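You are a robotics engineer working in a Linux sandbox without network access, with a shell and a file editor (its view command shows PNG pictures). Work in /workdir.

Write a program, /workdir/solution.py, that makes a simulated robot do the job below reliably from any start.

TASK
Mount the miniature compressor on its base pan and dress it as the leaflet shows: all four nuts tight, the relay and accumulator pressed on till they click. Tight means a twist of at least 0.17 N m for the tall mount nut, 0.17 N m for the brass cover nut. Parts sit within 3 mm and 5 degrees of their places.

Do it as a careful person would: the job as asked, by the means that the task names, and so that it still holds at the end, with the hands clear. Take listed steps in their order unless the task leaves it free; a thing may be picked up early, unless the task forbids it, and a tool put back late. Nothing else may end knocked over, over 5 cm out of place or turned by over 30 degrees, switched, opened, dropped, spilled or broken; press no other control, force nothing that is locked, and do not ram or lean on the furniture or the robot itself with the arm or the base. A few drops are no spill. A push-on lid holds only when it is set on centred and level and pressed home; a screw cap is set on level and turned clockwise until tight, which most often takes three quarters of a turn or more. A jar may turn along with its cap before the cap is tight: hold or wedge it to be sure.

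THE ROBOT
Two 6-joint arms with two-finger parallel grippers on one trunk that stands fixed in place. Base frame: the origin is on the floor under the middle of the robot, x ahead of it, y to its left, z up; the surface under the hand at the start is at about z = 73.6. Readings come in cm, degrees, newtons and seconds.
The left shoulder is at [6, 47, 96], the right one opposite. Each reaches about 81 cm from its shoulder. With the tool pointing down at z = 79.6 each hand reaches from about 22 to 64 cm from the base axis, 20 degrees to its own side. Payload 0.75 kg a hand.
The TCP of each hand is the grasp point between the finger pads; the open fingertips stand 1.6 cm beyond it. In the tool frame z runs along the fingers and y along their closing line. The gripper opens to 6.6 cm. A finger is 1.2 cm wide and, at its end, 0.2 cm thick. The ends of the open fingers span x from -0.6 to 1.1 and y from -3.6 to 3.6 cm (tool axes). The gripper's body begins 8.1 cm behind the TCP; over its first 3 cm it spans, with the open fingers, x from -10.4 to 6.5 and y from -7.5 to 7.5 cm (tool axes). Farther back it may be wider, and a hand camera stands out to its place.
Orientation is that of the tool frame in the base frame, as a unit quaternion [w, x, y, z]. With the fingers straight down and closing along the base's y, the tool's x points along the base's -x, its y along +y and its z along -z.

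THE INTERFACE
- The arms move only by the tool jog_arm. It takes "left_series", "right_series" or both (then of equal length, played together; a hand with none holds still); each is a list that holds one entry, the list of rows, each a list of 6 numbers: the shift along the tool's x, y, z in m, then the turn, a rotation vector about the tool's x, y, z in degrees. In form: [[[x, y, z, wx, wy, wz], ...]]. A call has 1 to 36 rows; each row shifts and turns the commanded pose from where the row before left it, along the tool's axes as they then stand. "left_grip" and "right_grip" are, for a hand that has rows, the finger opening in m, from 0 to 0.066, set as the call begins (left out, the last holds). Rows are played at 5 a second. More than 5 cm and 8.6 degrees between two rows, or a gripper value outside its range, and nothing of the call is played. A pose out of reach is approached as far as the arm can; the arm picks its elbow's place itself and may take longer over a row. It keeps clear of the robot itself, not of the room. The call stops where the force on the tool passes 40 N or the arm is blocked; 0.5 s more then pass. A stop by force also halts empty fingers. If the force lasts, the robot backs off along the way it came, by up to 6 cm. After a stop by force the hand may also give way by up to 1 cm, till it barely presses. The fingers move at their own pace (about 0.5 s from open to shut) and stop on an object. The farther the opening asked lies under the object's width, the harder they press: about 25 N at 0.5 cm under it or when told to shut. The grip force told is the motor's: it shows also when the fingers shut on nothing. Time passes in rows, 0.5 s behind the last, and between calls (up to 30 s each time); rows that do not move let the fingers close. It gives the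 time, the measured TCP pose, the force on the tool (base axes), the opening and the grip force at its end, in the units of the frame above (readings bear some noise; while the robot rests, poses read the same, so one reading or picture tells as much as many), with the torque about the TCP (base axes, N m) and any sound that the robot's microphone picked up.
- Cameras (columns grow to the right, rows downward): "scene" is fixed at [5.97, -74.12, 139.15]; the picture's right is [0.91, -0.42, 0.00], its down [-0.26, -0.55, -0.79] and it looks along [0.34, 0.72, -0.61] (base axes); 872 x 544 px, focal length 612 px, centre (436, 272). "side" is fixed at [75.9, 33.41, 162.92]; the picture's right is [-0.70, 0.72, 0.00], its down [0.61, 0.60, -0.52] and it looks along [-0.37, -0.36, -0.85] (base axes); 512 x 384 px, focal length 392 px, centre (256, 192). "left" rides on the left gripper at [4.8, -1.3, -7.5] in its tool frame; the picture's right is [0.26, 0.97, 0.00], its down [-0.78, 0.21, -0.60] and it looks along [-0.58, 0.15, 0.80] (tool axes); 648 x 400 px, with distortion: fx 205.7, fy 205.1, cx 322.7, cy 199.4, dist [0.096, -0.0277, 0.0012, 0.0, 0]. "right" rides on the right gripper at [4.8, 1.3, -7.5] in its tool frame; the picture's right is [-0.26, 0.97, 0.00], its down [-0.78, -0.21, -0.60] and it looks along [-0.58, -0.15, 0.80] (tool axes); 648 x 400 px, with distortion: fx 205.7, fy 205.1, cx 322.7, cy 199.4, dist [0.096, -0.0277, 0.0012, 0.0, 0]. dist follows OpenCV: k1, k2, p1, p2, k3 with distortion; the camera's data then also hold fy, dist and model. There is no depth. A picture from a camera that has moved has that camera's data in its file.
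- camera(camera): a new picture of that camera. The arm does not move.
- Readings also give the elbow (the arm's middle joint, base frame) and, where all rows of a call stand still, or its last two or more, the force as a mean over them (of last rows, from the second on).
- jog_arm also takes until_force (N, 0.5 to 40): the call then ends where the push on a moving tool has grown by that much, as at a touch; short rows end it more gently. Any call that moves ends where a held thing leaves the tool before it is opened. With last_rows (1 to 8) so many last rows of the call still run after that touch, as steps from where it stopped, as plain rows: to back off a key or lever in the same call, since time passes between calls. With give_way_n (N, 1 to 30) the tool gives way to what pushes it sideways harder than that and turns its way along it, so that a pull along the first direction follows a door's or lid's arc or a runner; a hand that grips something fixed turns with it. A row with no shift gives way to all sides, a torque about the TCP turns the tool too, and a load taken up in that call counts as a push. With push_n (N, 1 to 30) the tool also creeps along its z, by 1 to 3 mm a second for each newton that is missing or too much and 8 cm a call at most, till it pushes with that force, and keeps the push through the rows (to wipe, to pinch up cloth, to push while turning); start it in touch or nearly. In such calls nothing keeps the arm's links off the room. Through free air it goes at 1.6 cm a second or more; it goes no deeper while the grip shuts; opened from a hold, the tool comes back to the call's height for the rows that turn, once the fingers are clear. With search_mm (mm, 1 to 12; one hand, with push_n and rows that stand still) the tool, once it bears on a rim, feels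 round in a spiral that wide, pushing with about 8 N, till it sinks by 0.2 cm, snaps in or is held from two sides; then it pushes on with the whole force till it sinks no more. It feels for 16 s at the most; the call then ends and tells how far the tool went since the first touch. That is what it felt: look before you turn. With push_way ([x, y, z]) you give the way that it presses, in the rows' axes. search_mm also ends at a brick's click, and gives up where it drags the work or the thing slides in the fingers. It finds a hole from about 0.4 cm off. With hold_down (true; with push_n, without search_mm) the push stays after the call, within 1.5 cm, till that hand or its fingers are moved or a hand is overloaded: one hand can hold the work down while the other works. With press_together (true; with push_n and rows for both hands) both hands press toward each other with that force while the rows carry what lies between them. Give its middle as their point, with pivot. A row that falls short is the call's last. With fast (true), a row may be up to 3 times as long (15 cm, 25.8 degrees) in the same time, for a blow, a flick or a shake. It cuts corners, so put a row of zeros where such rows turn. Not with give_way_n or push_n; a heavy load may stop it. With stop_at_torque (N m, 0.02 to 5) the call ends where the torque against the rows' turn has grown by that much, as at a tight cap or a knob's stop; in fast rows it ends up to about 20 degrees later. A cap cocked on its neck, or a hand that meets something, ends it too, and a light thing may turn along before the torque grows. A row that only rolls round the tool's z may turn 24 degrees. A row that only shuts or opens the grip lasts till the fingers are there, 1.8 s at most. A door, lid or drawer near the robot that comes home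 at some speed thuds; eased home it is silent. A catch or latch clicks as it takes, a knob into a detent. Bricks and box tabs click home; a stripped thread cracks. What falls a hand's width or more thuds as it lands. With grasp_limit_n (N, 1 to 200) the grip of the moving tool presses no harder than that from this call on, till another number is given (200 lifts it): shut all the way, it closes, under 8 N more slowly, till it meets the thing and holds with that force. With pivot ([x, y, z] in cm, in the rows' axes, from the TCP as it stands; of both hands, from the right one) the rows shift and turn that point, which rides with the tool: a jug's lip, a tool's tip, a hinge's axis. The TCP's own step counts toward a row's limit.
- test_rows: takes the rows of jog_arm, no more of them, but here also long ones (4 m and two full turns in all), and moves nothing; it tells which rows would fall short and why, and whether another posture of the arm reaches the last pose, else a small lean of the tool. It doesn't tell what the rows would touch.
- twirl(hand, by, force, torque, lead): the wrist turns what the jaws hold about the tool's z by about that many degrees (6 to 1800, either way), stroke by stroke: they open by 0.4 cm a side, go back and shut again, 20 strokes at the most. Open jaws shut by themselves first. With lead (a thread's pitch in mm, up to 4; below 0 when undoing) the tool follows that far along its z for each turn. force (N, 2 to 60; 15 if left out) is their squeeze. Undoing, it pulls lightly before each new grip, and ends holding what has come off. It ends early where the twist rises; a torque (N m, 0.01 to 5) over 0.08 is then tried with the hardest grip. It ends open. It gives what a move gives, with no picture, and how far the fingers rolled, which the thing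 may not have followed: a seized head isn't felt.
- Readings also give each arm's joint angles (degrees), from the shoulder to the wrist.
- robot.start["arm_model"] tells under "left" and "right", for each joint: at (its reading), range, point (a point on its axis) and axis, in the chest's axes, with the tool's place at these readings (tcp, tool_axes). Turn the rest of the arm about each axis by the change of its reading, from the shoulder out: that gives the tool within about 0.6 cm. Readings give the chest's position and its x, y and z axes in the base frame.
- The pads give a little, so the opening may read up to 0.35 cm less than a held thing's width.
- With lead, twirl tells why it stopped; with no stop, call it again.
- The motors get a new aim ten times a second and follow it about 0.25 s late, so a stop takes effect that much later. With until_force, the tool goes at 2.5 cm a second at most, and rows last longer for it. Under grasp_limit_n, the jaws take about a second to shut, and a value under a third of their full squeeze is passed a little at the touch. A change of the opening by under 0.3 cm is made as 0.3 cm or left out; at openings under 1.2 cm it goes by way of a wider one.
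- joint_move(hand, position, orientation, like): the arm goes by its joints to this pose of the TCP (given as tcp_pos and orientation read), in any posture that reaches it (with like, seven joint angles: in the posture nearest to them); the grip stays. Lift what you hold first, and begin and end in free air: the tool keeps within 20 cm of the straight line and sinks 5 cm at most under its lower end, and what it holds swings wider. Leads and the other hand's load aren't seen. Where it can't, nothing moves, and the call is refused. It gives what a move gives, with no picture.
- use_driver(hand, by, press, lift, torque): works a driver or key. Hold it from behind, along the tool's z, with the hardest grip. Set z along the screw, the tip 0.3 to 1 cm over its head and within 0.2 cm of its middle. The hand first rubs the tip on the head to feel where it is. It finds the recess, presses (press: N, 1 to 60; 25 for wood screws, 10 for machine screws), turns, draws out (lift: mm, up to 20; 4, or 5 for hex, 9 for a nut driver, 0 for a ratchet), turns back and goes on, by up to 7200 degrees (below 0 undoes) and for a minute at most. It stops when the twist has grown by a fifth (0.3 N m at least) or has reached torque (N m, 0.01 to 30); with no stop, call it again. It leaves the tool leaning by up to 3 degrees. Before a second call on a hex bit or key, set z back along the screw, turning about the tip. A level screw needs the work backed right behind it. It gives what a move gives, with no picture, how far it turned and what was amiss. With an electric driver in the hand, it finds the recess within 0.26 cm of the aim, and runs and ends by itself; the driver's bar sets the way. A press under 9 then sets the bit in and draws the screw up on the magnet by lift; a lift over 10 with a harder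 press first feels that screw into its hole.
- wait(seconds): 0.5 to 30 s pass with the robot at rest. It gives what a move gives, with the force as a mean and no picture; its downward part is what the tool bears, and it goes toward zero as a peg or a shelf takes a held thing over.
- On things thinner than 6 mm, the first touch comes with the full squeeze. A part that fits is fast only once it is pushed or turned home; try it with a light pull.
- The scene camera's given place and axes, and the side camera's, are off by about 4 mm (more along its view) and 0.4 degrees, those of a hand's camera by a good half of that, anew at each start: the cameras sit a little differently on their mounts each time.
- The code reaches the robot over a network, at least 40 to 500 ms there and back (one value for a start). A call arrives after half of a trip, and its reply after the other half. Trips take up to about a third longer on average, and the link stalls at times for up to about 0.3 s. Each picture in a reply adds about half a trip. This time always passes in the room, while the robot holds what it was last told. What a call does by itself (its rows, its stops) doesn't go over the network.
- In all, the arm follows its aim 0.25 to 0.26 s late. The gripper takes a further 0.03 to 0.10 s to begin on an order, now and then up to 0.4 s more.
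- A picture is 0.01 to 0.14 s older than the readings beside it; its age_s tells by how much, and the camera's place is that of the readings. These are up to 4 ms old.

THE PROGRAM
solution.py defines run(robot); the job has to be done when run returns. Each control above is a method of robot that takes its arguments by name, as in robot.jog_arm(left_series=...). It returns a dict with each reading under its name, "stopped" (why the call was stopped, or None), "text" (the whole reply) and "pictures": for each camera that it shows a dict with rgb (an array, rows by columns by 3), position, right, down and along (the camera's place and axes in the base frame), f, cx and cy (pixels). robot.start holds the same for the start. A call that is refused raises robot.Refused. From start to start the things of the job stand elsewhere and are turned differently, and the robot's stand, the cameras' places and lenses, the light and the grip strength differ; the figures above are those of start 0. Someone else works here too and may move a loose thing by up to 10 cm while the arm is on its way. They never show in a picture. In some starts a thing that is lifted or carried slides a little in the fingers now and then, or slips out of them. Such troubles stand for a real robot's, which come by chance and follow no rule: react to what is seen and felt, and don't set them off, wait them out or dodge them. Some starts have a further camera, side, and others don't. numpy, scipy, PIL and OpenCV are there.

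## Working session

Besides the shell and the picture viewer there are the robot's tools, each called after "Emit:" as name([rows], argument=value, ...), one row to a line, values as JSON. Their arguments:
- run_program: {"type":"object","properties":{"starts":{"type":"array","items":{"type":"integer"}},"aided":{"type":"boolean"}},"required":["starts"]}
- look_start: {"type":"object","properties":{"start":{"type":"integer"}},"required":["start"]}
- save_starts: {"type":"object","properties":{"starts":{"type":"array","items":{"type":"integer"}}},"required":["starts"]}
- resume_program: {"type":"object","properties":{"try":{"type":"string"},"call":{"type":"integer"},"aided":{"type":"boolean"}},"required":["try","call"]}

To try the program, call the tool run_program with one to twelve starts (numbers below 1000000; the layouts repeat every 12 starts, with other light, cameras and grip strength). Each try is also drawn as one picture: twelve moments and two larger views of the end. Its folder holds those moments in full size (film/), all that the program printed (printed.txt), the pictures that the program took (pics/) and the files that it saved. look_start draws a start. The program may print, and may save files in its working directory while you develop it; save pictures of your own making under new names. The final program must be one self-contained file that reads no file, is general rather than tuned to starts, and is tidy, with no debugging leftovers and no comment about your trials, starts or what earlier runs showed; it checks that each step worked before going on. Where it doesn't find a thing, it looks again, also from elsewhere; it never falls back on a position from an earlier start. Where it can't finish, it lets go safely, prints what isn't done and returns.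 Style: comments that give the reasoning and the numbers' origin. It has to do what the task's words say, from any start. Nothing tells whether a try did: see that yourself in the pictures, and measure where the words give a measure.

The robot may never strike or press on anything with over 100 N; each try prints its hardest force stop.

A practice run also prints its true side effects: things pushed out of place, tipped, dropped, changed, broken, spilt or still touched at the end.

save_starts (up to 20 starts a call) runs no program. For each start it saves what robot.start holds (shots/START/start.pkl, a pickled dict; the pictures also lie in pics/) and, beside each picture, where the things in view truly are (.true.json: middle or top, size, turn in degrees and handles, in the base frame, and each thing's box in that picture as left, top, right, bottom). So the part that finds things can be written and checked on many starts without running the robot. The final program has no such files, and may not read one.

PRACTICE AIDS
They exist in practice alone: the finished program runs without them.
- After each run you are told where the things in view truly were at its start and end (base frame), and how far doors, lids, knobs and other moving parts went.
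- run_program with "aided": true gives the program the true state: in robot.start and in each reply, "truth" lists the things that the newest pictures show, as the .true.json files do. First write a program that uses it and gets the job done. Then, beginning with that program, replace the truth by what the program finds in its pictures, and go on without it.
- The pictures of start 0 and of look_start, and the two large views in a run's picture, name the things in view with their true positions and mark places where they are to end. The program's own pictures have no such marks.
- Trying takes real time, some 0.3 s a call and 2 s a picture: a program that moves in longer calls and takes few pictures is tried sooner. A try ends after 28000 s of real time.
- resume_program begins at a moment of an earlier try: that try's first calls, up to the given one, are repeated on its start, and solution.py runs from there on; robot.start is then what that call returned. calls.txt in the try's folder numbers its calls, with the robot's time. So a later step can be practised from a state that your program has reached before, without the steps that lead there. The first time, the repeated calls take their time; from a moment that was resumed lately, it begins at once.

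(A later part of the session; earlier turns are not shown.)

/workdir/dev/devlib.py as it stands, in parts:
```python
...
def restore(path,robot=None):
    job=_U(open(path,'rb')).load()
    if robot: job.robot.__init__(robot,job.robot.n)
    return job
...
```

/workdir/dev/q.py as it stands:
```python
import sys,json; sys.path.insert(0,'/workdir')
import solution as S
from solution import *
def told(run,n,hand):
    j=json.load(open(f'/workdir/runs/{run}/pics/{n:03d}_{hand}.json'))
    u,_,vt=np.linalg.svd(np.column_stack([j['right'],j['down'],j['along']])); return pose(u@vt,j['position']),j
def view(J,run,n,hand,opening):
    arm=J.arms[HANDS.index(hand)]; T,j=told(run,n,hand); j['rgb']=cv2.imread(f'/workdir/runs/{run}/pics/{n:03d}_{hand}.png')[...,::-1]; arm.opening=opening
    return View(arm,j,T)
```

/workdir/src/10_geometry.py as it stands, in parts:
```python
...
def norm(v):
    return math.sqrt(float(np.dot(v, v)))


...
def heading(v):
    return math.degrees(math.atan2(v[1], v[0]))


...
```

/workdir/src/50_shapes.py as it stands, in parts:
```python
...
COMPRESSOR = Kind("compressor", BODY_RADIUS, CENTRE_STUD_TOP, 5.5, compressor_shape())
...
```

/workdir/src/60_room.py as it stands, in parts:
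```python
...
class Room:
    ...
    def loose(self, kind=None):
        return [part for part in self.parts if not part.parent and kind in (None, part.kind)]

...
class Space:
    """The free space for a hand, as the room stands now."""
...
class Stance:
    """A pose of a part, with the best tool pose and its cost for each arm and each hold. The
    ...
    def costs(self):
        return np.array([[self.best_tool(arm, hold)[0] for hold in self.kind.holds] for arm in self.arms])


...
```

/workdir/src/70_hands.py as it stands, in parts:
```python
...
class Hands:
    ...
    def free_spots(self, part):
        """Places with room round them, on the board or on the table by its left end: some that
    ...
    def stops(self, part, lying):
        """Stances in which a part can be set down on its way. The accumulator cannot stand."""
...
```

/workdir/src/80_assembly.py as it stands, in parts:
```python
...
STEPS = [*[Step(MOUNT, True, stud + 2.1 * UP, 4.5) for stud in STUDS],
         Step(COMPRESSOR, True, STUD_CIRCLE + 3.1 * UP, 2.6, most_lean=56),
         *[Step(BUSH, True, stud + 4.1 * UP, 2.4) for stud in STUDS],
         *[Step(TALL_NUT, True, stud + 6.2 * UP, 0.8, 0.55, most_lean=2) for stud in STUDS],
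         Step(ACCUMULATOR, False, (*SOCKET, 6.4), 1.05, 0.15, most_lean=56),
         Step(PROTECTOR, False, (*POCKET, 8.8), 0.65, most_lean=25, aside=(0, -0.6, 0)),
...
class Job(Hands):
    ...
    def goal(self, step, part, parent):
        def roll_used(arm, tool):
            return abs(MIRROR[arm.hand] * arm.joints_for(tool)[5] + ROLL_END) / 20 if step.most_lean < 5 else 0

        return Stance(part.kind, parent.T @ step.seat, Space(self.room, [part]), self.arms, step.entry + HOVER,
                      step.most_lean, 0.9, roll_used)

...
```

```bash
cd /workdir && cat > lq <<'E'
#!/bin/bash
# lq RUN from to : log without plain moves
/workdir/lg "$@" | grep -v "^# .* j . [0-9]* [0-9.]* \[.*[0-9] *$" | grep -v "^# .*_grip': 0.066} .*[0-9] *$" | grep -v "^# .* j . 4 {'[a-z]*_grip': [0-9.]*} .*[0-9] *$" | grep -v WATCHDOG | grep -v "^# .*joint_move.*[0-9] *$" | cut -c1-${W:-190}
E
chmod +x lq; ./lq 028_start7 640 734 | head -70
```

```text
 refit pan [-0.01 0.04 -0. ] [-0.01 -0.13 -0.41] 0.64 384 snap78
 refit tall nut [ 0.02 -0.02 -0. ] [-0.02 0. 0. ] 0.39 66 snap79
 take miss [0.03 0.05 0.12]
# 650 j r 4 {'grasp_limit_n': 200, 'right_grip': 0.0} 1409.70 [36.36, -4.35, 78.72] F [-1.8, -1.3, 1.8] w 2.32 33.10 
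 refit tall nut [-0.05 0.01 -0.11] [ 0.4 -0.21 -0. ] 0.56 54 snap80
 hold False [36.83 -4.41 78.75] 0.66 TRUE [36.4, -4.1, 78.7] y-43 t0
 refit tall nut [-0. -0.01 0.07] [-0.09 3.6 0. ] 0.59 56 snap81
 hold False [47.45 -8.33 84.79] 0.51 TRUE [47.0, -7.9, 84.7] y92 t0
 refit pan [-0.02 0.01 -0. ] [ 0. -0. 0.08] 0.46 17 snap82
 above [-0.01 -0.05 1.24] TRUE [46.9, -8.1, 82.9] y92 t0
 lower 0.84 [-0. -0.04 0.94] [-1. 0.2 1.3]
 lower 0.44 [ 0.04 -0. 0.56] [4.5 3. 9.3]
 lowered [ 0.04 -0. 0.56] [4.5 3. 9.3] TRUE [47.0, -8.0, 82.3] y92 t0
# 660 j r 27 {'grasp_limit_n': 15} 1432.00 [46.92, -8.1, 84.13] F [2.2, 2.0, 0.5] w 2.35 17.30 
 turned [-0.02 0.03 0.47] [ 2.6 2.8 -3.1] [-0.1 0.05 0.01] TRUE [47.0, -8.0, 82.2] y139 t0
# 662 j r 3 {'grasp_limit_n': 3} 1435.00 [46.92, -8.1, 84.13] F [1.6, 2.0, -2.9] w 2.41 4.70 
 pulled [-0.07 -0.17 0.67] [ 3.2 2.9 -7.7] 2.41 TRUE [47.0, -8.0, 82.2] y138 t0
# 664 j r 3 {'grasp_limit_n': 200} 1438.70 [46.85, -8.26, 84.82] F [1.8, 1.7, -13.2] w 2.35 30.80 
 refit tall nut [ 0.29 -0. 0.64] [0.1 2.38 0. ] 0.56 58 snap83
 hold True [46.92 -8.75 82.56] 1.14 TRUE [46.4, -8.4, 82.3] y90 t0
 refit pan [-0. -0.01 0. ] [-0. 0. -0.09] 0.46 8 snap84
# 674 j r 4 1460.40 [47.09, -7.96, 85.81] F [3.6, 3.3, 0.7] w 0.00 22.70 stopped in row 4 (right hand): the held thing left the tool; the commanded pose is now the measured one | stopped in 
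 above [ 0.04 -0.04 1.32] TRUE [46.8, -8.0, 82.3] y91 t0
 lower 0.92 [0.18 0.14 0.96] [-4.8 -5.1 1.4]
 lower 0.52 [0.21 0.14 0.95] [-4.2 -4. 9.9]
 lowered [0.21 0.14 0.95] [-4.2 -4. 9.9] TRUE [46.8, -8.0, 82.3] y91 t0
TROUBLE the tall nut is not in the fingers
 refit pan [-0.14 -0.04 -0.09] [ 0. -0.09 0.49] 0.48 2130 snap85
found tall nut [ 1.15 -3.04 2.66] 98.51 6.13 0.39 4 tried 41 0.39
INSPECT tall nut [ 47.49 -17.68 77.57] [ 0.69 0.26 -0.52] 83.80 0.34 5.10 snap86 TRUE [55.8, -16.7, 81.7] y-18 t0
TROUBLE the fingers cannot get at the tall nut
TROUBLE no place from which to look
GAVE UP no place from which to look
```

```bash
cd /workdir && ./lq 028_start1 514 700 | grep -v " lower " | head -64
```

```text
INSPECT compressor [ 65.06 -25.1 74.26] [-0.19 0.12 0.13] 0.69 0.54 182.67 snap48 TRUE [65.1, -24.6, 80.4] y-79 t0
LEG compressor [ 65.06 -25.1 74.26] right [-0.34 0. -0.94] stop [ 59.87 -18.08 74.23] [ 0.01 -0. 1. ] cpu 47.51
 refit compressor [ 0. -0.01 0. ] [ 0. 0.01 -0.03] 0.62 223 snap49
 take miss [-0.03 0.08 -0.04]
# 535 j r 4 {'grasp_limit_n': 200, 'right_grip': 0.0} 1059.80 [64.96, -24.74, 81.45] F [-8.5, -3.3, 0.6] w 5.71 24.90 
 refit compressor [-0.08 0. -0.04] [-0.01 -0.65 0.07] 0.53 213 snap50
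 hold False [ 64.76 -25.11 74.96] 1.36 TRUE [64.8, -24.6, 81.1] y-79 t1
 set down -0.52
INSPECT compressor [ 59.75 -18.18 74.32] [0.16 0.12 0.6 ] 0.69 0.55 190.82 snap51 TRUE [59.7, -17.8, 80.4] y-81 t0
LEG compressor [ 59.75 -18.18 74.32] right [-0.34 0. -0.94] stop [ 59.87 -18.08 74.23] [ 0.01 -0. 1. ] cpu 53.24
 refit compressor [ 0.01 -0.02 0. ] [ 0. 0.03 -0.13] 0.62 209 snap52
 take miss [ 0.05 -0.06 -0.04]
# 562 j r 4 {'grasp_limit_n': 200, 'right_grip': 0.0} 1117.60 [59.68, -17.91, 81.48] F [-0.6, -1.6, 1.1] w 5.71 25.10 
 refit compressor [-0.03 0. -0.07] [ 0.1 -0.48 0.02] 0.54 210 snap53
 hold False [ 59.37 -18.48 74.55] 1.58 TRUE [59.4, -18.0, 80.6] y-81 t1
 set down 0.09
INSPECT compressor [ 60.31 -17.94 74.31] [-0.14 -0.03 -0.01] 0.67 0.56 194.48 snap54 TRUE [60.3, -17.5, 80.4] y-79 t0
LEG compressor [ 60.31 -17.94 74.31] right [-0.34 0. -0.94] stop [ 59.87 -18.08 74.23] [ 0.01 -0. 1. ] cpu 58.93
 refit compressor [-0.02 -0.01 0. ] [-0. 0.01 -0.11] 0.63 209 snap55
 take miss [ 0.05 -0.02 0.1 ]
# 593 j r 4 {'grasp_limit_n': 200, 'right_grip': 0.0} 1177.70 [60.22, -17.68, 81.62] F [-7.0, -3.8, 2.2] w 5.71 25.40 
# 594 j r 6 1180.40 [60.59, -17.69, 84.55] F [0.0, -0.4, 0.5] w 4.39 24.50 stopped in row 6 (right hand): the held thing left the tool; the commanded pose is now the measured one | stopped i
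TROUBLE the compressor is not in the fingers
 set down 3.01
# 599 j r 4 1187.00 [60.84, -17.48, 84.72] F [2.7, 0.7, -0.5] w 0.03 24.10 stopped in row 4 (right hand): the held thing left the tool; the commanded pose is now the measured one | stopped i
INSPECT compressor [ 59.63 -18.5 77.24] [-1.43 -1.02 -0.01] 0.97 0.13 -77.36 snap56 TRUE [59.4, -18.0, 80.4] y-82 t0
 refit pan [ 0. -0.03 0. ] [ 0.06 -0.09 -0.04] 0.50 2762 snap57
found compressor [ -0.53 -16.73 0.05] 0.88 152.75 0.51 6 tried 1 0.00
INSPECT compressor [ 59.42 -18.44 74.31] [ 0.03 -0.04 0.03] 0.75 0.55 187.50 snap58 TRUE [59.4, -18.0, 80.4] y-82 t0
LEG compressor [ 59.42 -18.44 74.31] right [-0.34 0. -0.94] stop [ 59.87 -18.08 74.23] [ 0.01 -0. 1. ] cpu 68.29
 refit compressor [-0. 0.01 0. ] [ 0. 0.02 -0.07] 0.61 221 snap59
 take miss [ 0.02 0.03 -0.01]
# 676 j r 4 {'grasp_limit_n': 200, 'right_grip': 0.0} 1364.40 [59.35, -18.17, 81.5] F [-7.6, -3.9, 2.6] w 5.71 24.80 
 refit compressor [-0.06 -0. -0.04] [-0.01 -0.55 0.11] 0.54 210 snap60
 hold False [ 59.02 -18.72 74.59] 1.72 TRUE [59.1, -18.2, 80.6] y-82 t1
 set down 0.09
INSPECT compressor [ 60.26 -17.97 74.32] [-0.15 -0.03 -0.01] 0.67 0.55 190.03 snap61 TRUE [60.2, -17.5, 80.4] y-79 t0
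LEG compressor [ 60.26 -17.97 74.32] right [-0.34 0. -0.94] stop [ 59.87 -18.08 74.23] [ 0.01 -0. 1. ] cpu 73.99
 refit compressor [ 0. -0. 0.] [-0. 0.02 -0.09] 0.61 213 snap62
```

```bash
cd /workdir && ./lg 028_start1 560 574 | cut -c1-170; ./lg 028_start9 345 373 | cut -c1-150
```

```text
# 560 j r 1 1115.20 [59.82, -17.92, 81.59] F [-5.5, -2.6, 0.1] w 6.60 0.00 
# 561 j r 1 1116.00 [59.7, -17.97, 81.48] F [-7.5, -3.3, 0.7] w 6.60 0.00 
 take miss [ 0.05 -0.06 -0.04]
# 562 j r 4 {'grasp_limit_n': 200, 'right_grip': 0.0} 1117.60 [59.68, -17.91, 81.48] F [-0.6, -1.6, 1.1] w 5.71 25.10 
# 563 j r 6 1119.40 [59.31, -18.15, 81.68] F [9.1, 4.3, -12.5] w 5.71 24.80 
 WATCHDOG [ 0.01 -1.65 -0.08 0.12 0.02 -0.14] [ 0.19 -0.58 -0.31 -0.08 0.55 0.25]
# 564 joint_move r 0 1120.20 [59.39, -18.1, 81.69] F [9.8, 4.8, -11.4] w 5.71 25.30 
 refit compressor [-0.03 0. -0.07] [ 0.1 -0.48 0.02] 0.54 210 snap53
 hold False [ 59.37 -18.48 74.55] 1.58 TRUE [59.4, -18.0, 80.6] y-81 t1
# 566 j r 3 1121.50 [59.48, -17.85, 82.25] F [2.2, 1.2, -11.6] w 5.71 25.60 
# 567 j r 3 1122.70 [59.92, -17.63, 82.38] F [6.9, 4.3, -6.7] w 5.71 24.90 
# 568 j r 3 1123.90 [59.71, -17.83, 81.92] F [2.7, 2.2, -5.5] w 5.71 25.00 
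 lower 0.60 [-0.08 -0.06 0.54] [ 2.7 2.2 -5.5]
# 569 j r 3 1125.10 [59.86, -17.75, 81.99] F [-8.1, -2.7, -5.8] w 5.71 25.10 
 lower 0.20 [0.07 0.02 0.61] [-8.1 -2.7 -5.8]
# 570 j r 3 1126.30 [59.94, -17.82, 81.67] F [-0.7, -0.5, -4.5] w 5.71 24.60 
 lower -0.20 [ 0.16 -0.05 0.29] [-0.7 -0.5 -4.5]
# 571 j r 3 1127.50 [60.23, -17.66, 81.59] F [0.2, 0.4, -4.2] w 5.71 24.90 
 lower -0.60 [0.46 0.12 0.21] [ 0.2 0.4 -4.2]
# 572 j r 3 1128.70 [60.25, -17.66, 81.47] F [2.0, 0.1, 2.8] w 5.71 25.40 
 lower -1.00 [0.48 0.12 0.09] [2. 0.1 2.8]
 set down 0.09
# 573 j r 4 1130.10 [60.22, -17.68, 81.48] F [3.1, 1.1, -3.4] w 5.71 24.60 
# 574 j r 4 {'right_grip': 0.066} 1131.70 [60.22, -17.68, 81.48] F [2.0, -0.6, -1.7] w 6.60 0.00 
# 346 j r 4 {'right_grip': 0.066} 693.80 [33.2, -4.53, 90.56] F [4.1, 5.3, -1.3] w 6.60 0.00 
# 347 j r 36 701.60 [49.58, -18.24, 90.92] F [-6.5, -2.8, -1.8] w 6.60 0.00 
# 348 j r 9 704.00 [52.05, -22.32, 91.15] F [-7.1, -4.5, -1.5] w 6.60 0.00 
 refit compressor [-0.01 -0.01 0. ] [ 0.06 -0.12 -0.1 ] 0.64 287 snap36
# 350 j r 8 706.50 [52.18, -22.4, 87.16] F [1.5, 1.3, 1.2] w 6.60 0.10 
# 351 j r 12 709.60 [51.95, -22.55, 82.35] F [0.1, -0.3, 1.7] w 6.60 0.00 
# 352 j r 1 710.40 [52.1, -22.46, 82.29] F [1.3, 1.3, 0.8] w 6.60 0.00 
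 take miss [0.01 0.09 0.08]
# 353 j r 4 {'grasp_limit_n': 200, 'right_grip': 0.0} 712.00 [52.1, -22.55, 82.27] F [-3.7, -0.6, 3.3] w 5.73 31.00 
# 354 j r 6 713.90 [51.98, -22.54, 83.79] F [0.9, 0.4, -10.8] w 5.73 31.40 
 refit compressor [ 0.05 -0. 0.01] [-0.35 0.15 -0.11] 0.61 211 snap37
 hold False [ 51.47 -22.47 76.96] 0.92 TRUE [51.7, -22.4, 82.7] y97 t1
# 356 j r 28 720.40 [37.62, -3.74, 90.37] F [0.1, 0.4, -6.2] w 5.73 31.60 
 refit compressor [ 0. -0. -0.] [-0.01 0.01 -0.05] 0.59 211 snap38
 hold False [37.76 -4.02 83.64] 0.39 TRUE [37.9, -4.1, 89.3] y-85 t1
 refit pan [-0. -0. 0.] [ 0. 0. -0.03] 0.77 48 snap39
# 358 j r 6 722.50 [37.56, -3.64, 88.8] F [0.5, 0.1, -4.6] w 5.73 31.20 
# 359 j r 4 724.00 [37.51, -3.7, 88.54] F [-5.3, -7.2, -6.7] w 5.73 31.10 
# 360 j r 1 724.80 [37.47, -3.6, 88.46] F [-5.2, -7.3, -6.7] w 5.73 30.80 
 above [ 0.04 -0.01 3.12] TRUE [37.7, -4.0, 87.4] y-85 t0
# 361 j r 3 726.10 [37.48, -3.48, 88.2] F [1.2, 0.6, -3.9] w 5.73 31.30 
 lower 2.72 [0.07 0.15 2.86] [ 1.2 0.6 -3.9]
# 362 j r 3 727.30 [37.46, -3.53, 87.86] F [0.1, -1.4, -5.2] w 5.73 31.10 
 lower 2.32 [0.03 0.06 2.52] [ 0.1 -1.4 -5.2]
# 363 j r 3 728.50 [37.49, -3.47, 87.43] F [-0.6, -0.8, -4.6] w 5.73 30.60 
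 lower 1.92 [0.06 0.12 2.09] [-0.6 -0.8 -4.6]
# 364 j r 3 729.80 [37.45, -3.44, 86.9] F [0.3, 0.6, -3.4] w 5.73 31.30 
 lower 1.52 [0.02 0.19 1.55] [ 0.3 0.6 -3.4]
# 365 j r 3 731.00 [37.43, -3.49, 86.65] F [0.3, 0.3, -3.3] w 5.73 30.90 
 lower 1.12 [0.01 0.13 1.3 ] [ 0.3 0.3 -3.3]
# 366 j r 3 732.30 [37.44, -3.5, 86.22] F [0.0, -0.7, -3.3] w 5.73 30.80 
 lower 0.72 [0.02 0.12 0.87] [ 0. -0.7 -3.3]
# 367 j r 3 733.50 [37.45, -3.53, 85.92] F [0.6, 0.3, -3.6] w 5.73 30.70 
 lower 0.32 [0.03 0.09 0.57] [ 0.6 0.3 -3.6]
# 368 j r 3 734.80 [37.44, -3.53, 85.47] F [-0.6, 0.0, -4.4] w 5.73 30.90 
 lower -0.08 [0.03 0.1 0.12] [-0.6 0. -4.4]
# 369 j r 3 736.00 [37.42, -3.56, 85.26] F [-3.4, -3.5, 0.7] w 5.73 30.80 
 lower -0.48 [-0.01 0.05 -0.09] [-3.4 -3.5 0.7]
 lowered [-0.01 0.05 -0.09] [-3.4 -3.5 0.7] TRUE [37.7, -3.9, 84.2] y-85 t0
# 370 j r 4 737.40 [37.42, -3.56, 85.26] F [2.0, 2.6, -0.6] w 5.73 31.00 
# 371 j r 4 {'right_grip': 0.066} 738.90 [37.47, -3.47, 85.28] F [2.9, 5.5, 0.0] w 6.60 0.10 
# 372 j r 17 742.90 [37.42, -3.55, 94.2] F [0.3, -0.2, -3.4] w 6.60 0.10 
 refit compressor [-0.05 0.03 0.01] [-0.19 0.17 0.04] 0.64 265 snap40
MOUNTED compressor [37.58 -3.94 78.57] TRUE [37.7, -3.9, 84.2] y-85 t0
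CHECKPOINT 6 373 cpu 47.68
```

```bash
cd /workdir/dev && python3 - <<'E'
from q import *
J=restore('/workdir/runs/028_start1/ck_514.pkl')
C=[p for p in J.room.parts if p.kind is COMPRESSOR][0]
print(J.room.pan.at, [ (p.kind.name,p.at) for p in J.room.loose()])
for s in J.free_spots(C): print(s,[norm((s-a.chain.shoulder)[:2]) for a in J.arms])
g=J.goal(STEPS[3],C,J.room.pan); print('goal',np.isfinite(g.costs).sum(1),g.costs.min(1), len(COMPRESSOR.holds))
st=Stance(COMPRESSOR,C.T,Space(J.room),J.arms); print('start',np.isfinite(st.costs).sum(1))
for s in J.stops(C,False)[:48:3]:
    print(s.T[:3,3],heading(s.T[:3,0]).__round__(),np.isfinite(s.costs).sum(1),(s.costs+g.costs).min(),(s.costs+st.costs).min())
E
```

```text
[45.16 14.11 74.53] [('compressor', array([ 65.25, -25.22,  74.14])), ('red bush', array([65.53, 24.13, 75.16])), ('red bush', array([45.71, 40.38, 74.43])), ('red bush', array([48.36, 32.75, 75.32])), ('relay', array([51.05, 45.84, 74.78])), ('brass nut', array([ 41.87, -16.02,  74.28])), ('accumulator', array([ 54.33, -28.29,  75.9 ])), ('tall nut', array([53.64, 35.4 , 74.85])), ('tall nut', array([38.79, 37.59, 75.27])), ('cover', array([ 50.35, -36.12,  75.93])), ('protector', array([ 43.21, -25.32,  74.57])), ('tall nut', array([61.34, 24.6 , 75.7 ]))]
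[ 52.32 -10.34  74.34] [73.71235633934144, 59.06523876165575]
[ 57.01 -10.99  74.29] [77.23444279351415, 62.44412592960758]
[63.56 -5.18 74.23] [77.6891155052823, 71.14288588812968]
[62.45  0.71 74.26] [72.99845170119602, 73.91290425784511]
[61.16 -8.68 74.25] [78.37977159775556, 67.16199090332816]
[ 60.52 -13.38  74.24] [81.35229405023989, 64.0471752248414]
[ 64.29 -17.25  74.18] [86.75645886973015, 65.44543742750126]
[ 59.87 -18.08  74.23] [84.48670182217522, 61.14203278021122]
[ 64.94 -12.55  74.19] [83.78768903902063, 68.2663788280804]
goal [204  19] [0.   0.89] 312
start [ 0 40]
[ 52.32 -10.34  74.34] 11 [  5 130] 1.8232842312605153 0.4293414850816081
[ 52.32 -10.34  74.34] 101 [  5 130] 3.658095167323216 0.574127380395439
[ 52.32 -10.34  74.34] -169 [  5 130] inf inf
[ 52.32 -10.34  74.34] -79 [  5 130] 1.7532587857686588 3.9215282279674515
[ 57.01 -10.99  74.29] 11 [ 0 73] 1.7670472611576598 0.4656618051116447
[ 57.01 -10.99  74.29] 101 [ 0 73] inf 0.8602916110008181
[ 57.01 -10.99  74.29] -169 [ 0 73] inf inf
[ 57.01 -10.99  74.29] -79 [ 0 73] 1.7202536553832943 inf
[63.56 -5.18 74.23] 11 [ 0 14] 2.7890720935356823 2.2021984872763767
[63.56 -5.18 74.23] 101 [ 0 14] inf 2.5285985156007995
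[63.56 -5.18 74.23] -169 [ 0 14] inf inf
[63.56 -5.18 74.23] -79 [ 0 14] 3.0746943809274563 inf
[62.45  0.71 74.26] 11 [5 5] 3.5907825301051424 4.4111059094481355
[62.45  0.71 74.26] 101 [5 5] 3.26923122446051 3.6957144056492153
[62.45  0.71 74.26] -169 [5 5] inf inf
[62.45  0.71 74.26] -79 [5 5] 3.3108630735343674 inf
```

```bash
cd /workdir && for s in 7 9 0 1; do stat -c '%y %n' runs/028_start$s/ck_46.pkl runs/028_start$s/log.txt; done; grep -h INSPECT runs/02[68]*/log.txt | python3 -c "
import sys,re,numpy as np
rows={}
for l in sys.stdin:
    m=re.match(r'INSPECT (.*?) \[(.*?)\] \[(.*?)\] (\S+) (\S+) (\S+) snap\d+ *(TRUE \[(.*?)\] y\S+ t(\d+))?',l)
    if not m.group(8): continue
    p=np.array(m.group(2).split(),float); t=np.array(m.group(8).split(','),float); ok=np.linalg.norm((p-t)[:2])<1.6
    rows.setdefault((m.group(1),int(m.group(9))>45,ok),[]).append((float(m.group(5)),float(m.group(6)),abs(float(m.group(4))-int(m.group(9)))))
for k,v in sorted(rows.items()): v=np.array(v); print(k,len(v),v.min(0),v.max(0))
"; ./lq 028_start9 560 682 | grep -v "^#" | cut -c1-120 | head -70
```

```text
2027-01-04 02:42:33.221378454 +0000 runs/028_start7/ck_46.pkl
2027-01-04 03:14:19.740128632 +0000 runs/028_start7/log.txt
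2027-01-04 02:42:21.429734910 +0000 runs/028_start9/ck_46.pkl
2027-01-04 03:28:48.831674290 +0000 runs/028_start9/log.txt
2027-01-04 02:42:28.654177188 +0000 runs/028_start0/ck_46.pkl
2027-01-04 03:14:13.709464959 +0000 runs/028_start0/log.txt
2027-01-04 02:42:08.119556161 +0000 runs/028_start1/ck_46.pkl
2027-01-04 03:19:38.864699487 +0000 runs/028_start1/log.txt
('accumulator', True, np.True_) 3 [ 0.46 74.96  0.17] [ 0.58 84.86  1.38]
('brass nut', False, np.True_) 2 [ 0.55 58.27  3.53] [ 0.57 62.01  4.43]
('compressor', False, np.True_) 26 [ 1.300e-01 -7.736e+01  1.000e-02] [  0.61 245.74   0.97]
('cover', False, np.True_) 2 [ 0.58 91.8   0.28] [ 0.6  97.83  0.4 ]
('protector', False, np.True_) 3 [ 0.51 40.29  0.71] [ 0.54 44.28  1.98]
('red bush', False, np.False_) 1 [  0.14 -16.13  86.02] [  0.14 -16.13  86.02]
('red bush', False, np.True_) 30 [ 0.6  75.02  0.11] [  0.77 106.44   1.3 ]
('relay', True, np.True_) 2 [ 0.54 56.41  0.44] [ 0.54 56.72  0.59]
('rubber mount', False, np.False_) 6 [  0.13 -25.41  11.59] [  0.21  -4.51 109.8 ]
('rubber mount', False, np.True_) 39 [0.   -inf 0.02] [  0.83 132.78 179.38]
('rubber mount', True, np.False_) 1 [  0.12 -26.74  89.32] [  0.12 -26.74  89.32]
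('rubber mount', True, np.True_) 7 [6.000e-01 6.721e+01 1.000e-02] [  0.71 103.95 179.71]
('tall nut', False, np.False_) 2 [ 0.25 -1.04 83.8 ] [ 0.34  5.1  85.8 ]
('tall nut', False, np.True_) 31 [  0.17 -16.45   0.59] [  0.63  64.61 165.21]
('tall nut', True, np.False_) 1 [  0.07 -36.1    1.96] [  0.07 -36.1    1.96]
('tall nut', True, np.True_) 6 [ 0.33 19.85  0.76] [ 0.38 31.98  2.66]
 refit pan [-0.03 0.01 -0. ] [-0.04 -0.09 -0.22] 0.66 402 snap70
 refit tall nut [-0.04 -0.04 0. ] [ 0.02 0.01 -0.01] 0.57 67 snap71
 take miss [-0.01 0. 0.04]
 refit tall nut [-0.02 -0.01 -0. ] [0.03 3.17 0. ] 0.55 60 snap72
 hold False [ 54.87 -29.04 78.57] 0.75 TRUE [55.1, -29.0, 78.8] y-109 t0
 refit tall nut [-0.04 -0.01 0.12] [-0.42 3.67 0.03] 0.54 61 snap73
 hold False [44.81 -3.36 84.79] 0.35 TRUE [44.9, -3.4, 85.0] y79 t0
 refit pan [ 0. -0. -0.] [ 0. 0. -0.04] 0.58 81 snap74
 above [ 0.03 -0.01 1.17] TRUE [44.9, -3.3, 82.9] y81 t0
 lower 0.77 [-0.03 -0.07 0.77] [-6.7 -6.6 -1. ]
 lower 0.37 [0.04 0. 0.74] [-4.6 -5. 4. ]
 lower -0.03 [0.06 0.01 0.73] [-5.5 -6.2 12.4]
 lowered [0.06 0.01 0.73] [-5.5 -6.2 12.4] TRUE [44.9, -3.3, 82.5] y81 t0
 turned [-0.02 -0.02 0.68] [6.7 8.1 2.9] [-0.15 0.06 -0.01] TRUE [44.9, -3.3, 82.4] y133 t0
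 pulled [ 0.06 -0.09 1.53] [7.2 8.1 0.4] 0.00 TRUE [44.9, -3.3, 82.4] y133 t0
 refit tall nut [ 0.04 -0.01 0.23] [-0.01 0.03 -0. ] 0.54 139 snap75
 centre [ 0.04 -0.01 0.5 ] TRUE [44.9, -3.3, 82.4] y133 t0
 stroke 0 [0.07 0.06 0.44] [-6. -5.5 -1. ] TRUE [44.9, -3.3, 82.4] y133 t0
 ran 159.83 [-0.11 0.09 0.04] 2.39 False [-0.03 0.07 0.18]
 stroke 1 [ 0.11 -0.06 0.01] [4.3 4.9 0.3] TRUE [44.9, -3.3, 82.3] y177 t0
 ran 159.50 [ 0. -0.04 0.01] 2.46 False [0. 0.09 0.14]
 stroke 2 [0.18 0.09 0.45] [3.2 5.7 0.4] TRUE [44.9, -3.2, 82.2] y-140 t0
 ran 159.43 [ 0.13 -0.14 0.04] 2.39 False [-0.01 0.07 0.32]
 stroke 3 [0.16 0.01 0.37] [3.1 2.9 0.3] TRUE [44.9, -3.2, 82.1] y-92 t0
 ran 159.58 [ 0.08 -0.07 0.06] 2.46 False [-0.02 0.04 0.3 ]
 stroke 4 [-0.06 -0.09 -0.02] [ 1.1 2.1 -1.4] TRUE [44.9, -3.2, 82.0] y-48 t0
 ran 159.63 [0.04 0.02 0.06] 2.39 False [-0.04 0. 0.49]
 stroke 5 [-0.02 0. 0.17] [6.1 6.5 0.7] TRUE [44.9, -3.2, 82.0] y-3 t0
 ran 159.39 [ 0.06 -0.02 0.06] 2.48 False [-0.03 -0.01 0.39]
 stroke 6 [0.03 0.02 0.29] [-1.7 -2.3 -0.5] TRUE [44.9, -3.2, 81.9] y70 t0
 ran -56.75 [ 0.04 -0.04 0.02] 0.58 True [ 0.53 -1.3 0.74]
 refit tall nut [ 0. 0.04 -0.26] [ 0.02 0.02 -0. ] 0.55 133 snap76
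 centre [0. 0.04 0.01] TRUE [44.9, -3.2, 81.9] y74 t0
 stroke 7 [0.1 0.11 0.5 ] [-6.1 -6. -0.3] TRUE [44.9, -3.2, 81.9] y74 t0
 twist -159.50 [-0.19 0.07 0.12]
 twist -158.69 [-0.21 0.12 0.09]
 twist -157.60 [-0.21 0.05 0.11]
 twist -156.41 [0.08 0.05 0.12]
 twist -155.92 [-0.17 0.1 0.14]
 twist -155.16 [ 0.2 -0.02 0.1 ]
 twist -153.95 [ 0.18 -0.16 0.15]
 twist -153.17 [-0.04 0.07 0.17]
 twist -152.35 [-0.11 0.07 0.19]
 twist -151.90 [-0.19 0.12 0.17]
 twist -151.12 [-0.17 0.12 0.15]
 twist -150.31 [ 0.01 -0.2 0.15]
 twist -149.86 [-0.13 0.08 0.16]
 twist -149.06 [-0.16 0.09 0.21]
 twist -148.36 [-0.13 0.11 0.19]
 twist -147.66 [-0.21 0.12 0.21]
 twist -147.08 [-0.17 0.15 0.22]
 twist -146.49 [-0.14 0.09 0.2 ]
 twist -145.97 [-0.16 0.1 0.23]
 twist -145.39 [-0.16 0.12 0.25]
 twist -144.38 [-0.18 0.1 0.22]
 twist -143.82 [-0.14 0.15 0.21]
 twist -143.53 [-0.1 -0.13 0.24]
 twist -142.48 [-0.19 0.15 0.23]
 refit tall nut [ 0.02 0.03 -0.01] [-1.58 -2.62 0.02] 0.70 66 snap77
MOUNTED tall nut [44.8 -3.24 81.65] TRUE [44.9, -3.2, 81.9] y63 t0
CHECKPOINT 10 682 cpu 55.13
```

```bash
cd /workdir && for r in 028_start9 028_start7; do ./lg $r | grep -E "twist|ran |MOUNTED tall|centre|stroke [5-9]" | awk '/twist/{gsub(/[][]/,""); printf "%s:%s ", $2, $NF; next} {print}' | grep -v "ran 159" | cut -c1-420; done; ./lg 028_start9 640 660 | grep -E "stop_at" | cut -c1-400
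```

```text
 centre [ 0.04 -0.01 0.5 ] TRUE [44.9, -3.3, 82.4] y133 t0
 stroke 5 [-0.02 0. 0.17] [6.1 6.5 0.7] TRUE [44.9, -3.2, 82.0] y-3 t0
 stroke 6 [0.03 0.02 0.29] [-1.7 -2.3 -0.5] TRUE [44.9, -3.2, 81.9] y70 t0
 ran -56.75 [ 0.04 -0.04 0.02] 0.58 True [ 0.53 -1.3 0.74]
 centre [0. 0.04 0.01] TRUE [44.9, -3.2, 81.9] y74 t0
 stroke 7 [0.1 0.11 0.5 ] [-6.1 -6. -0.3] TRUE [44.9, -3.2, 81.9] y74 t0
-159.50:0.12 -158.69:0.09 -157.60:0.11 -156.41:0.12 -155.92:0.14 -155.16:0.1 -153.95:0.15 -153.17:0.17 -152.35:0.19 -151.90:0.17 -151.12:0.15 -150.31:0.15 -149.86:0.16 -149.06:0.21 -148.36:0.19 -147.66:0.21 -147.08:0.22 -146.49:0.2 -145.97:0.23 -145.39:0.25 -144.38:0.22 -143.82:0.21 -143.53:0.24 -142.48:0.23 MOUNTED tall nut [44.8 -3.24 81.65] TRUE [44.9, -3.2, 81.9] y63 t0
 centre [ 0.02 -0. 0.48] TRUE [33.6, 2.0, 82.4] y160 t0
 ran -159.38 [0.11 0.14 0.04] 2.45 False [-0.02 0.01 0.13]
 ran -159.30 [-0.07 -0.08 0.03] 2.39 False [-0.02 0.02 -0.13]
 ran -159.23 [0.07 0.1 0.02] 2.46 False [-0. 0.01 -0.07]
 ran -159.31 [-0.15 -0.07 0.02] 2.39 False [-0.06 0.05 -0.15]
 ran -159.18 [0.03 0.11 0. ] 2.45 False [-0.01 0.03 -0.05]
 stroke 5 [-0.02 -0.01 -0.03] [ 2.4 -3.2 -0.3] TRUE [33.6, 2.0, 82.0] y22 t0
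 ran -119.75 [ 0.17 0.09 -0.01] 2.39 True [ 0.01 0.04 -0.01]
 centre [ 0.03 -0. 0.03] TRUE [33.6, 2.0, 81.9] y112 t0
 stroke 6 [-0.05 0.19 -0.14] [-1.3 1.4 -1.2] TRUE [33.6, 2.0, 81.9] y112 t0
158.24:0.11 157.75:0.07 155.88:0.08 154.72:0.16 154.17:0.1 153.02:0.15 152.21:0.12 151.55:0.17 150.98:0.16 150.09:0.21 149.67:0.13 148.78:0.16 147.74:0.16 147.58:0.21 146.77:0.21 146.20:0.17 145.80:0.19 145.15:0.21 144.51:0.24 143.53:0.22 143.13:0.22 142.33:0.27 141.43:0.25 141.11:0.29 MOUNTED tall nut [33.5 2.06 81.7 ] TRUE [33.6, 2.0, 81.9] y102 t0
 centre [-0.02 -0.03 0.47] TRUE [34.7, -10.4, 82.4] y0 t0
 stroke 5 [-0.05 0.01 0.03] [ 1.6 3. -0.9] TRUE [34.7, -10.4, 82.0] y-149 t0
 ran 158.87 [ 0.06 -0.12 0.08] 2.40 False [-0.03 -0. 0.01]
 stroke 6 [-0.04 -0.02 0.01] [ 1.3 1.7 -0.8] TRUE [34.7, -10.4, 81.9] y-89 t0
 ran -125.66 [-0.14 0.11 0. ] 2.39 True [ 0.08 -0. -0.04]
 centre [-0.03 -0.01 0.06] TRUE [34.7, -10.4, 81.9] y-102 t0
 stroke 7 [-0.14 -0.24 -0.16] [-0.6 -1.3 -1.5] TRUE [34.7, -10.4, 81.9] y-102 t0
-159.31:0.15 -158.69:0.23 -158.28:0.2 -157.80:0.24 -157.11:0.19 -156.27:0.23 -155.68:0.3 MOUNTED tall nut [ 34.55 -10.4 81.69] TRUE [34.7, -10.4, 81.9] y-103 t0
 centre [-0.05 -0.06 0.47] TRUE [55.9, -16.7, 82.2] y38 t0
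 stroke 5 [ 0.06 -0.02 0.04] [5.3 3.5 0.9] TRUE [55.9, -16.8, 81.7] y-103 t0
 ran 120.90 [-0.01 0.16 0.01] 2.35 True [-0.01 0.51 0.23]
 centre [-0.01 -0.02 -0.04] TRUE [55.9, -16.8, 81.7] y-12 t0
 stroke 6 [ 0.05 -0.04 0.2 ] [-4.9 -2.4 -0.7] TRUE [55.9, -16.8, 81.7] y-12 t0
-158.73:0.06 -157.41:0.11 -156.76:0.11 -156.26:0.14 -155.80:0.18 -155.12:0.15 -154.32:0.18 -153.46:0.15 -152.79:0.18 -152.06:0.25 -151.46:0.21 -151.08:0.26 -150.47:0.22 -149.72:0.27 -149.18:0.22 -148.59:0.25 -147.56:0.26 -147.22:0.23 -146.45:0.28 -145.87:0.28 -145.20:0.26 -144.62:0.3 MOUNTED tall nut [ 56.2 -17.22 81.78] TRUE [55.9, -16.8, 81.7] y-19 t0
# 641 j r 14 {'grasp_limit_n': 9, 'stop_at_torque': 0.08} 1285.60 [45.59, -4.27, 84.1] F [-1.7, -2.1, 3.9] w 1.73 1.30 stopped in row 7 (right hand): the torque grew by the amount asked; the commanded pose is now the measured one | stopped in row 7 (right hand): the torque grew by the amount asked; the commanded pose is now the measured one
```

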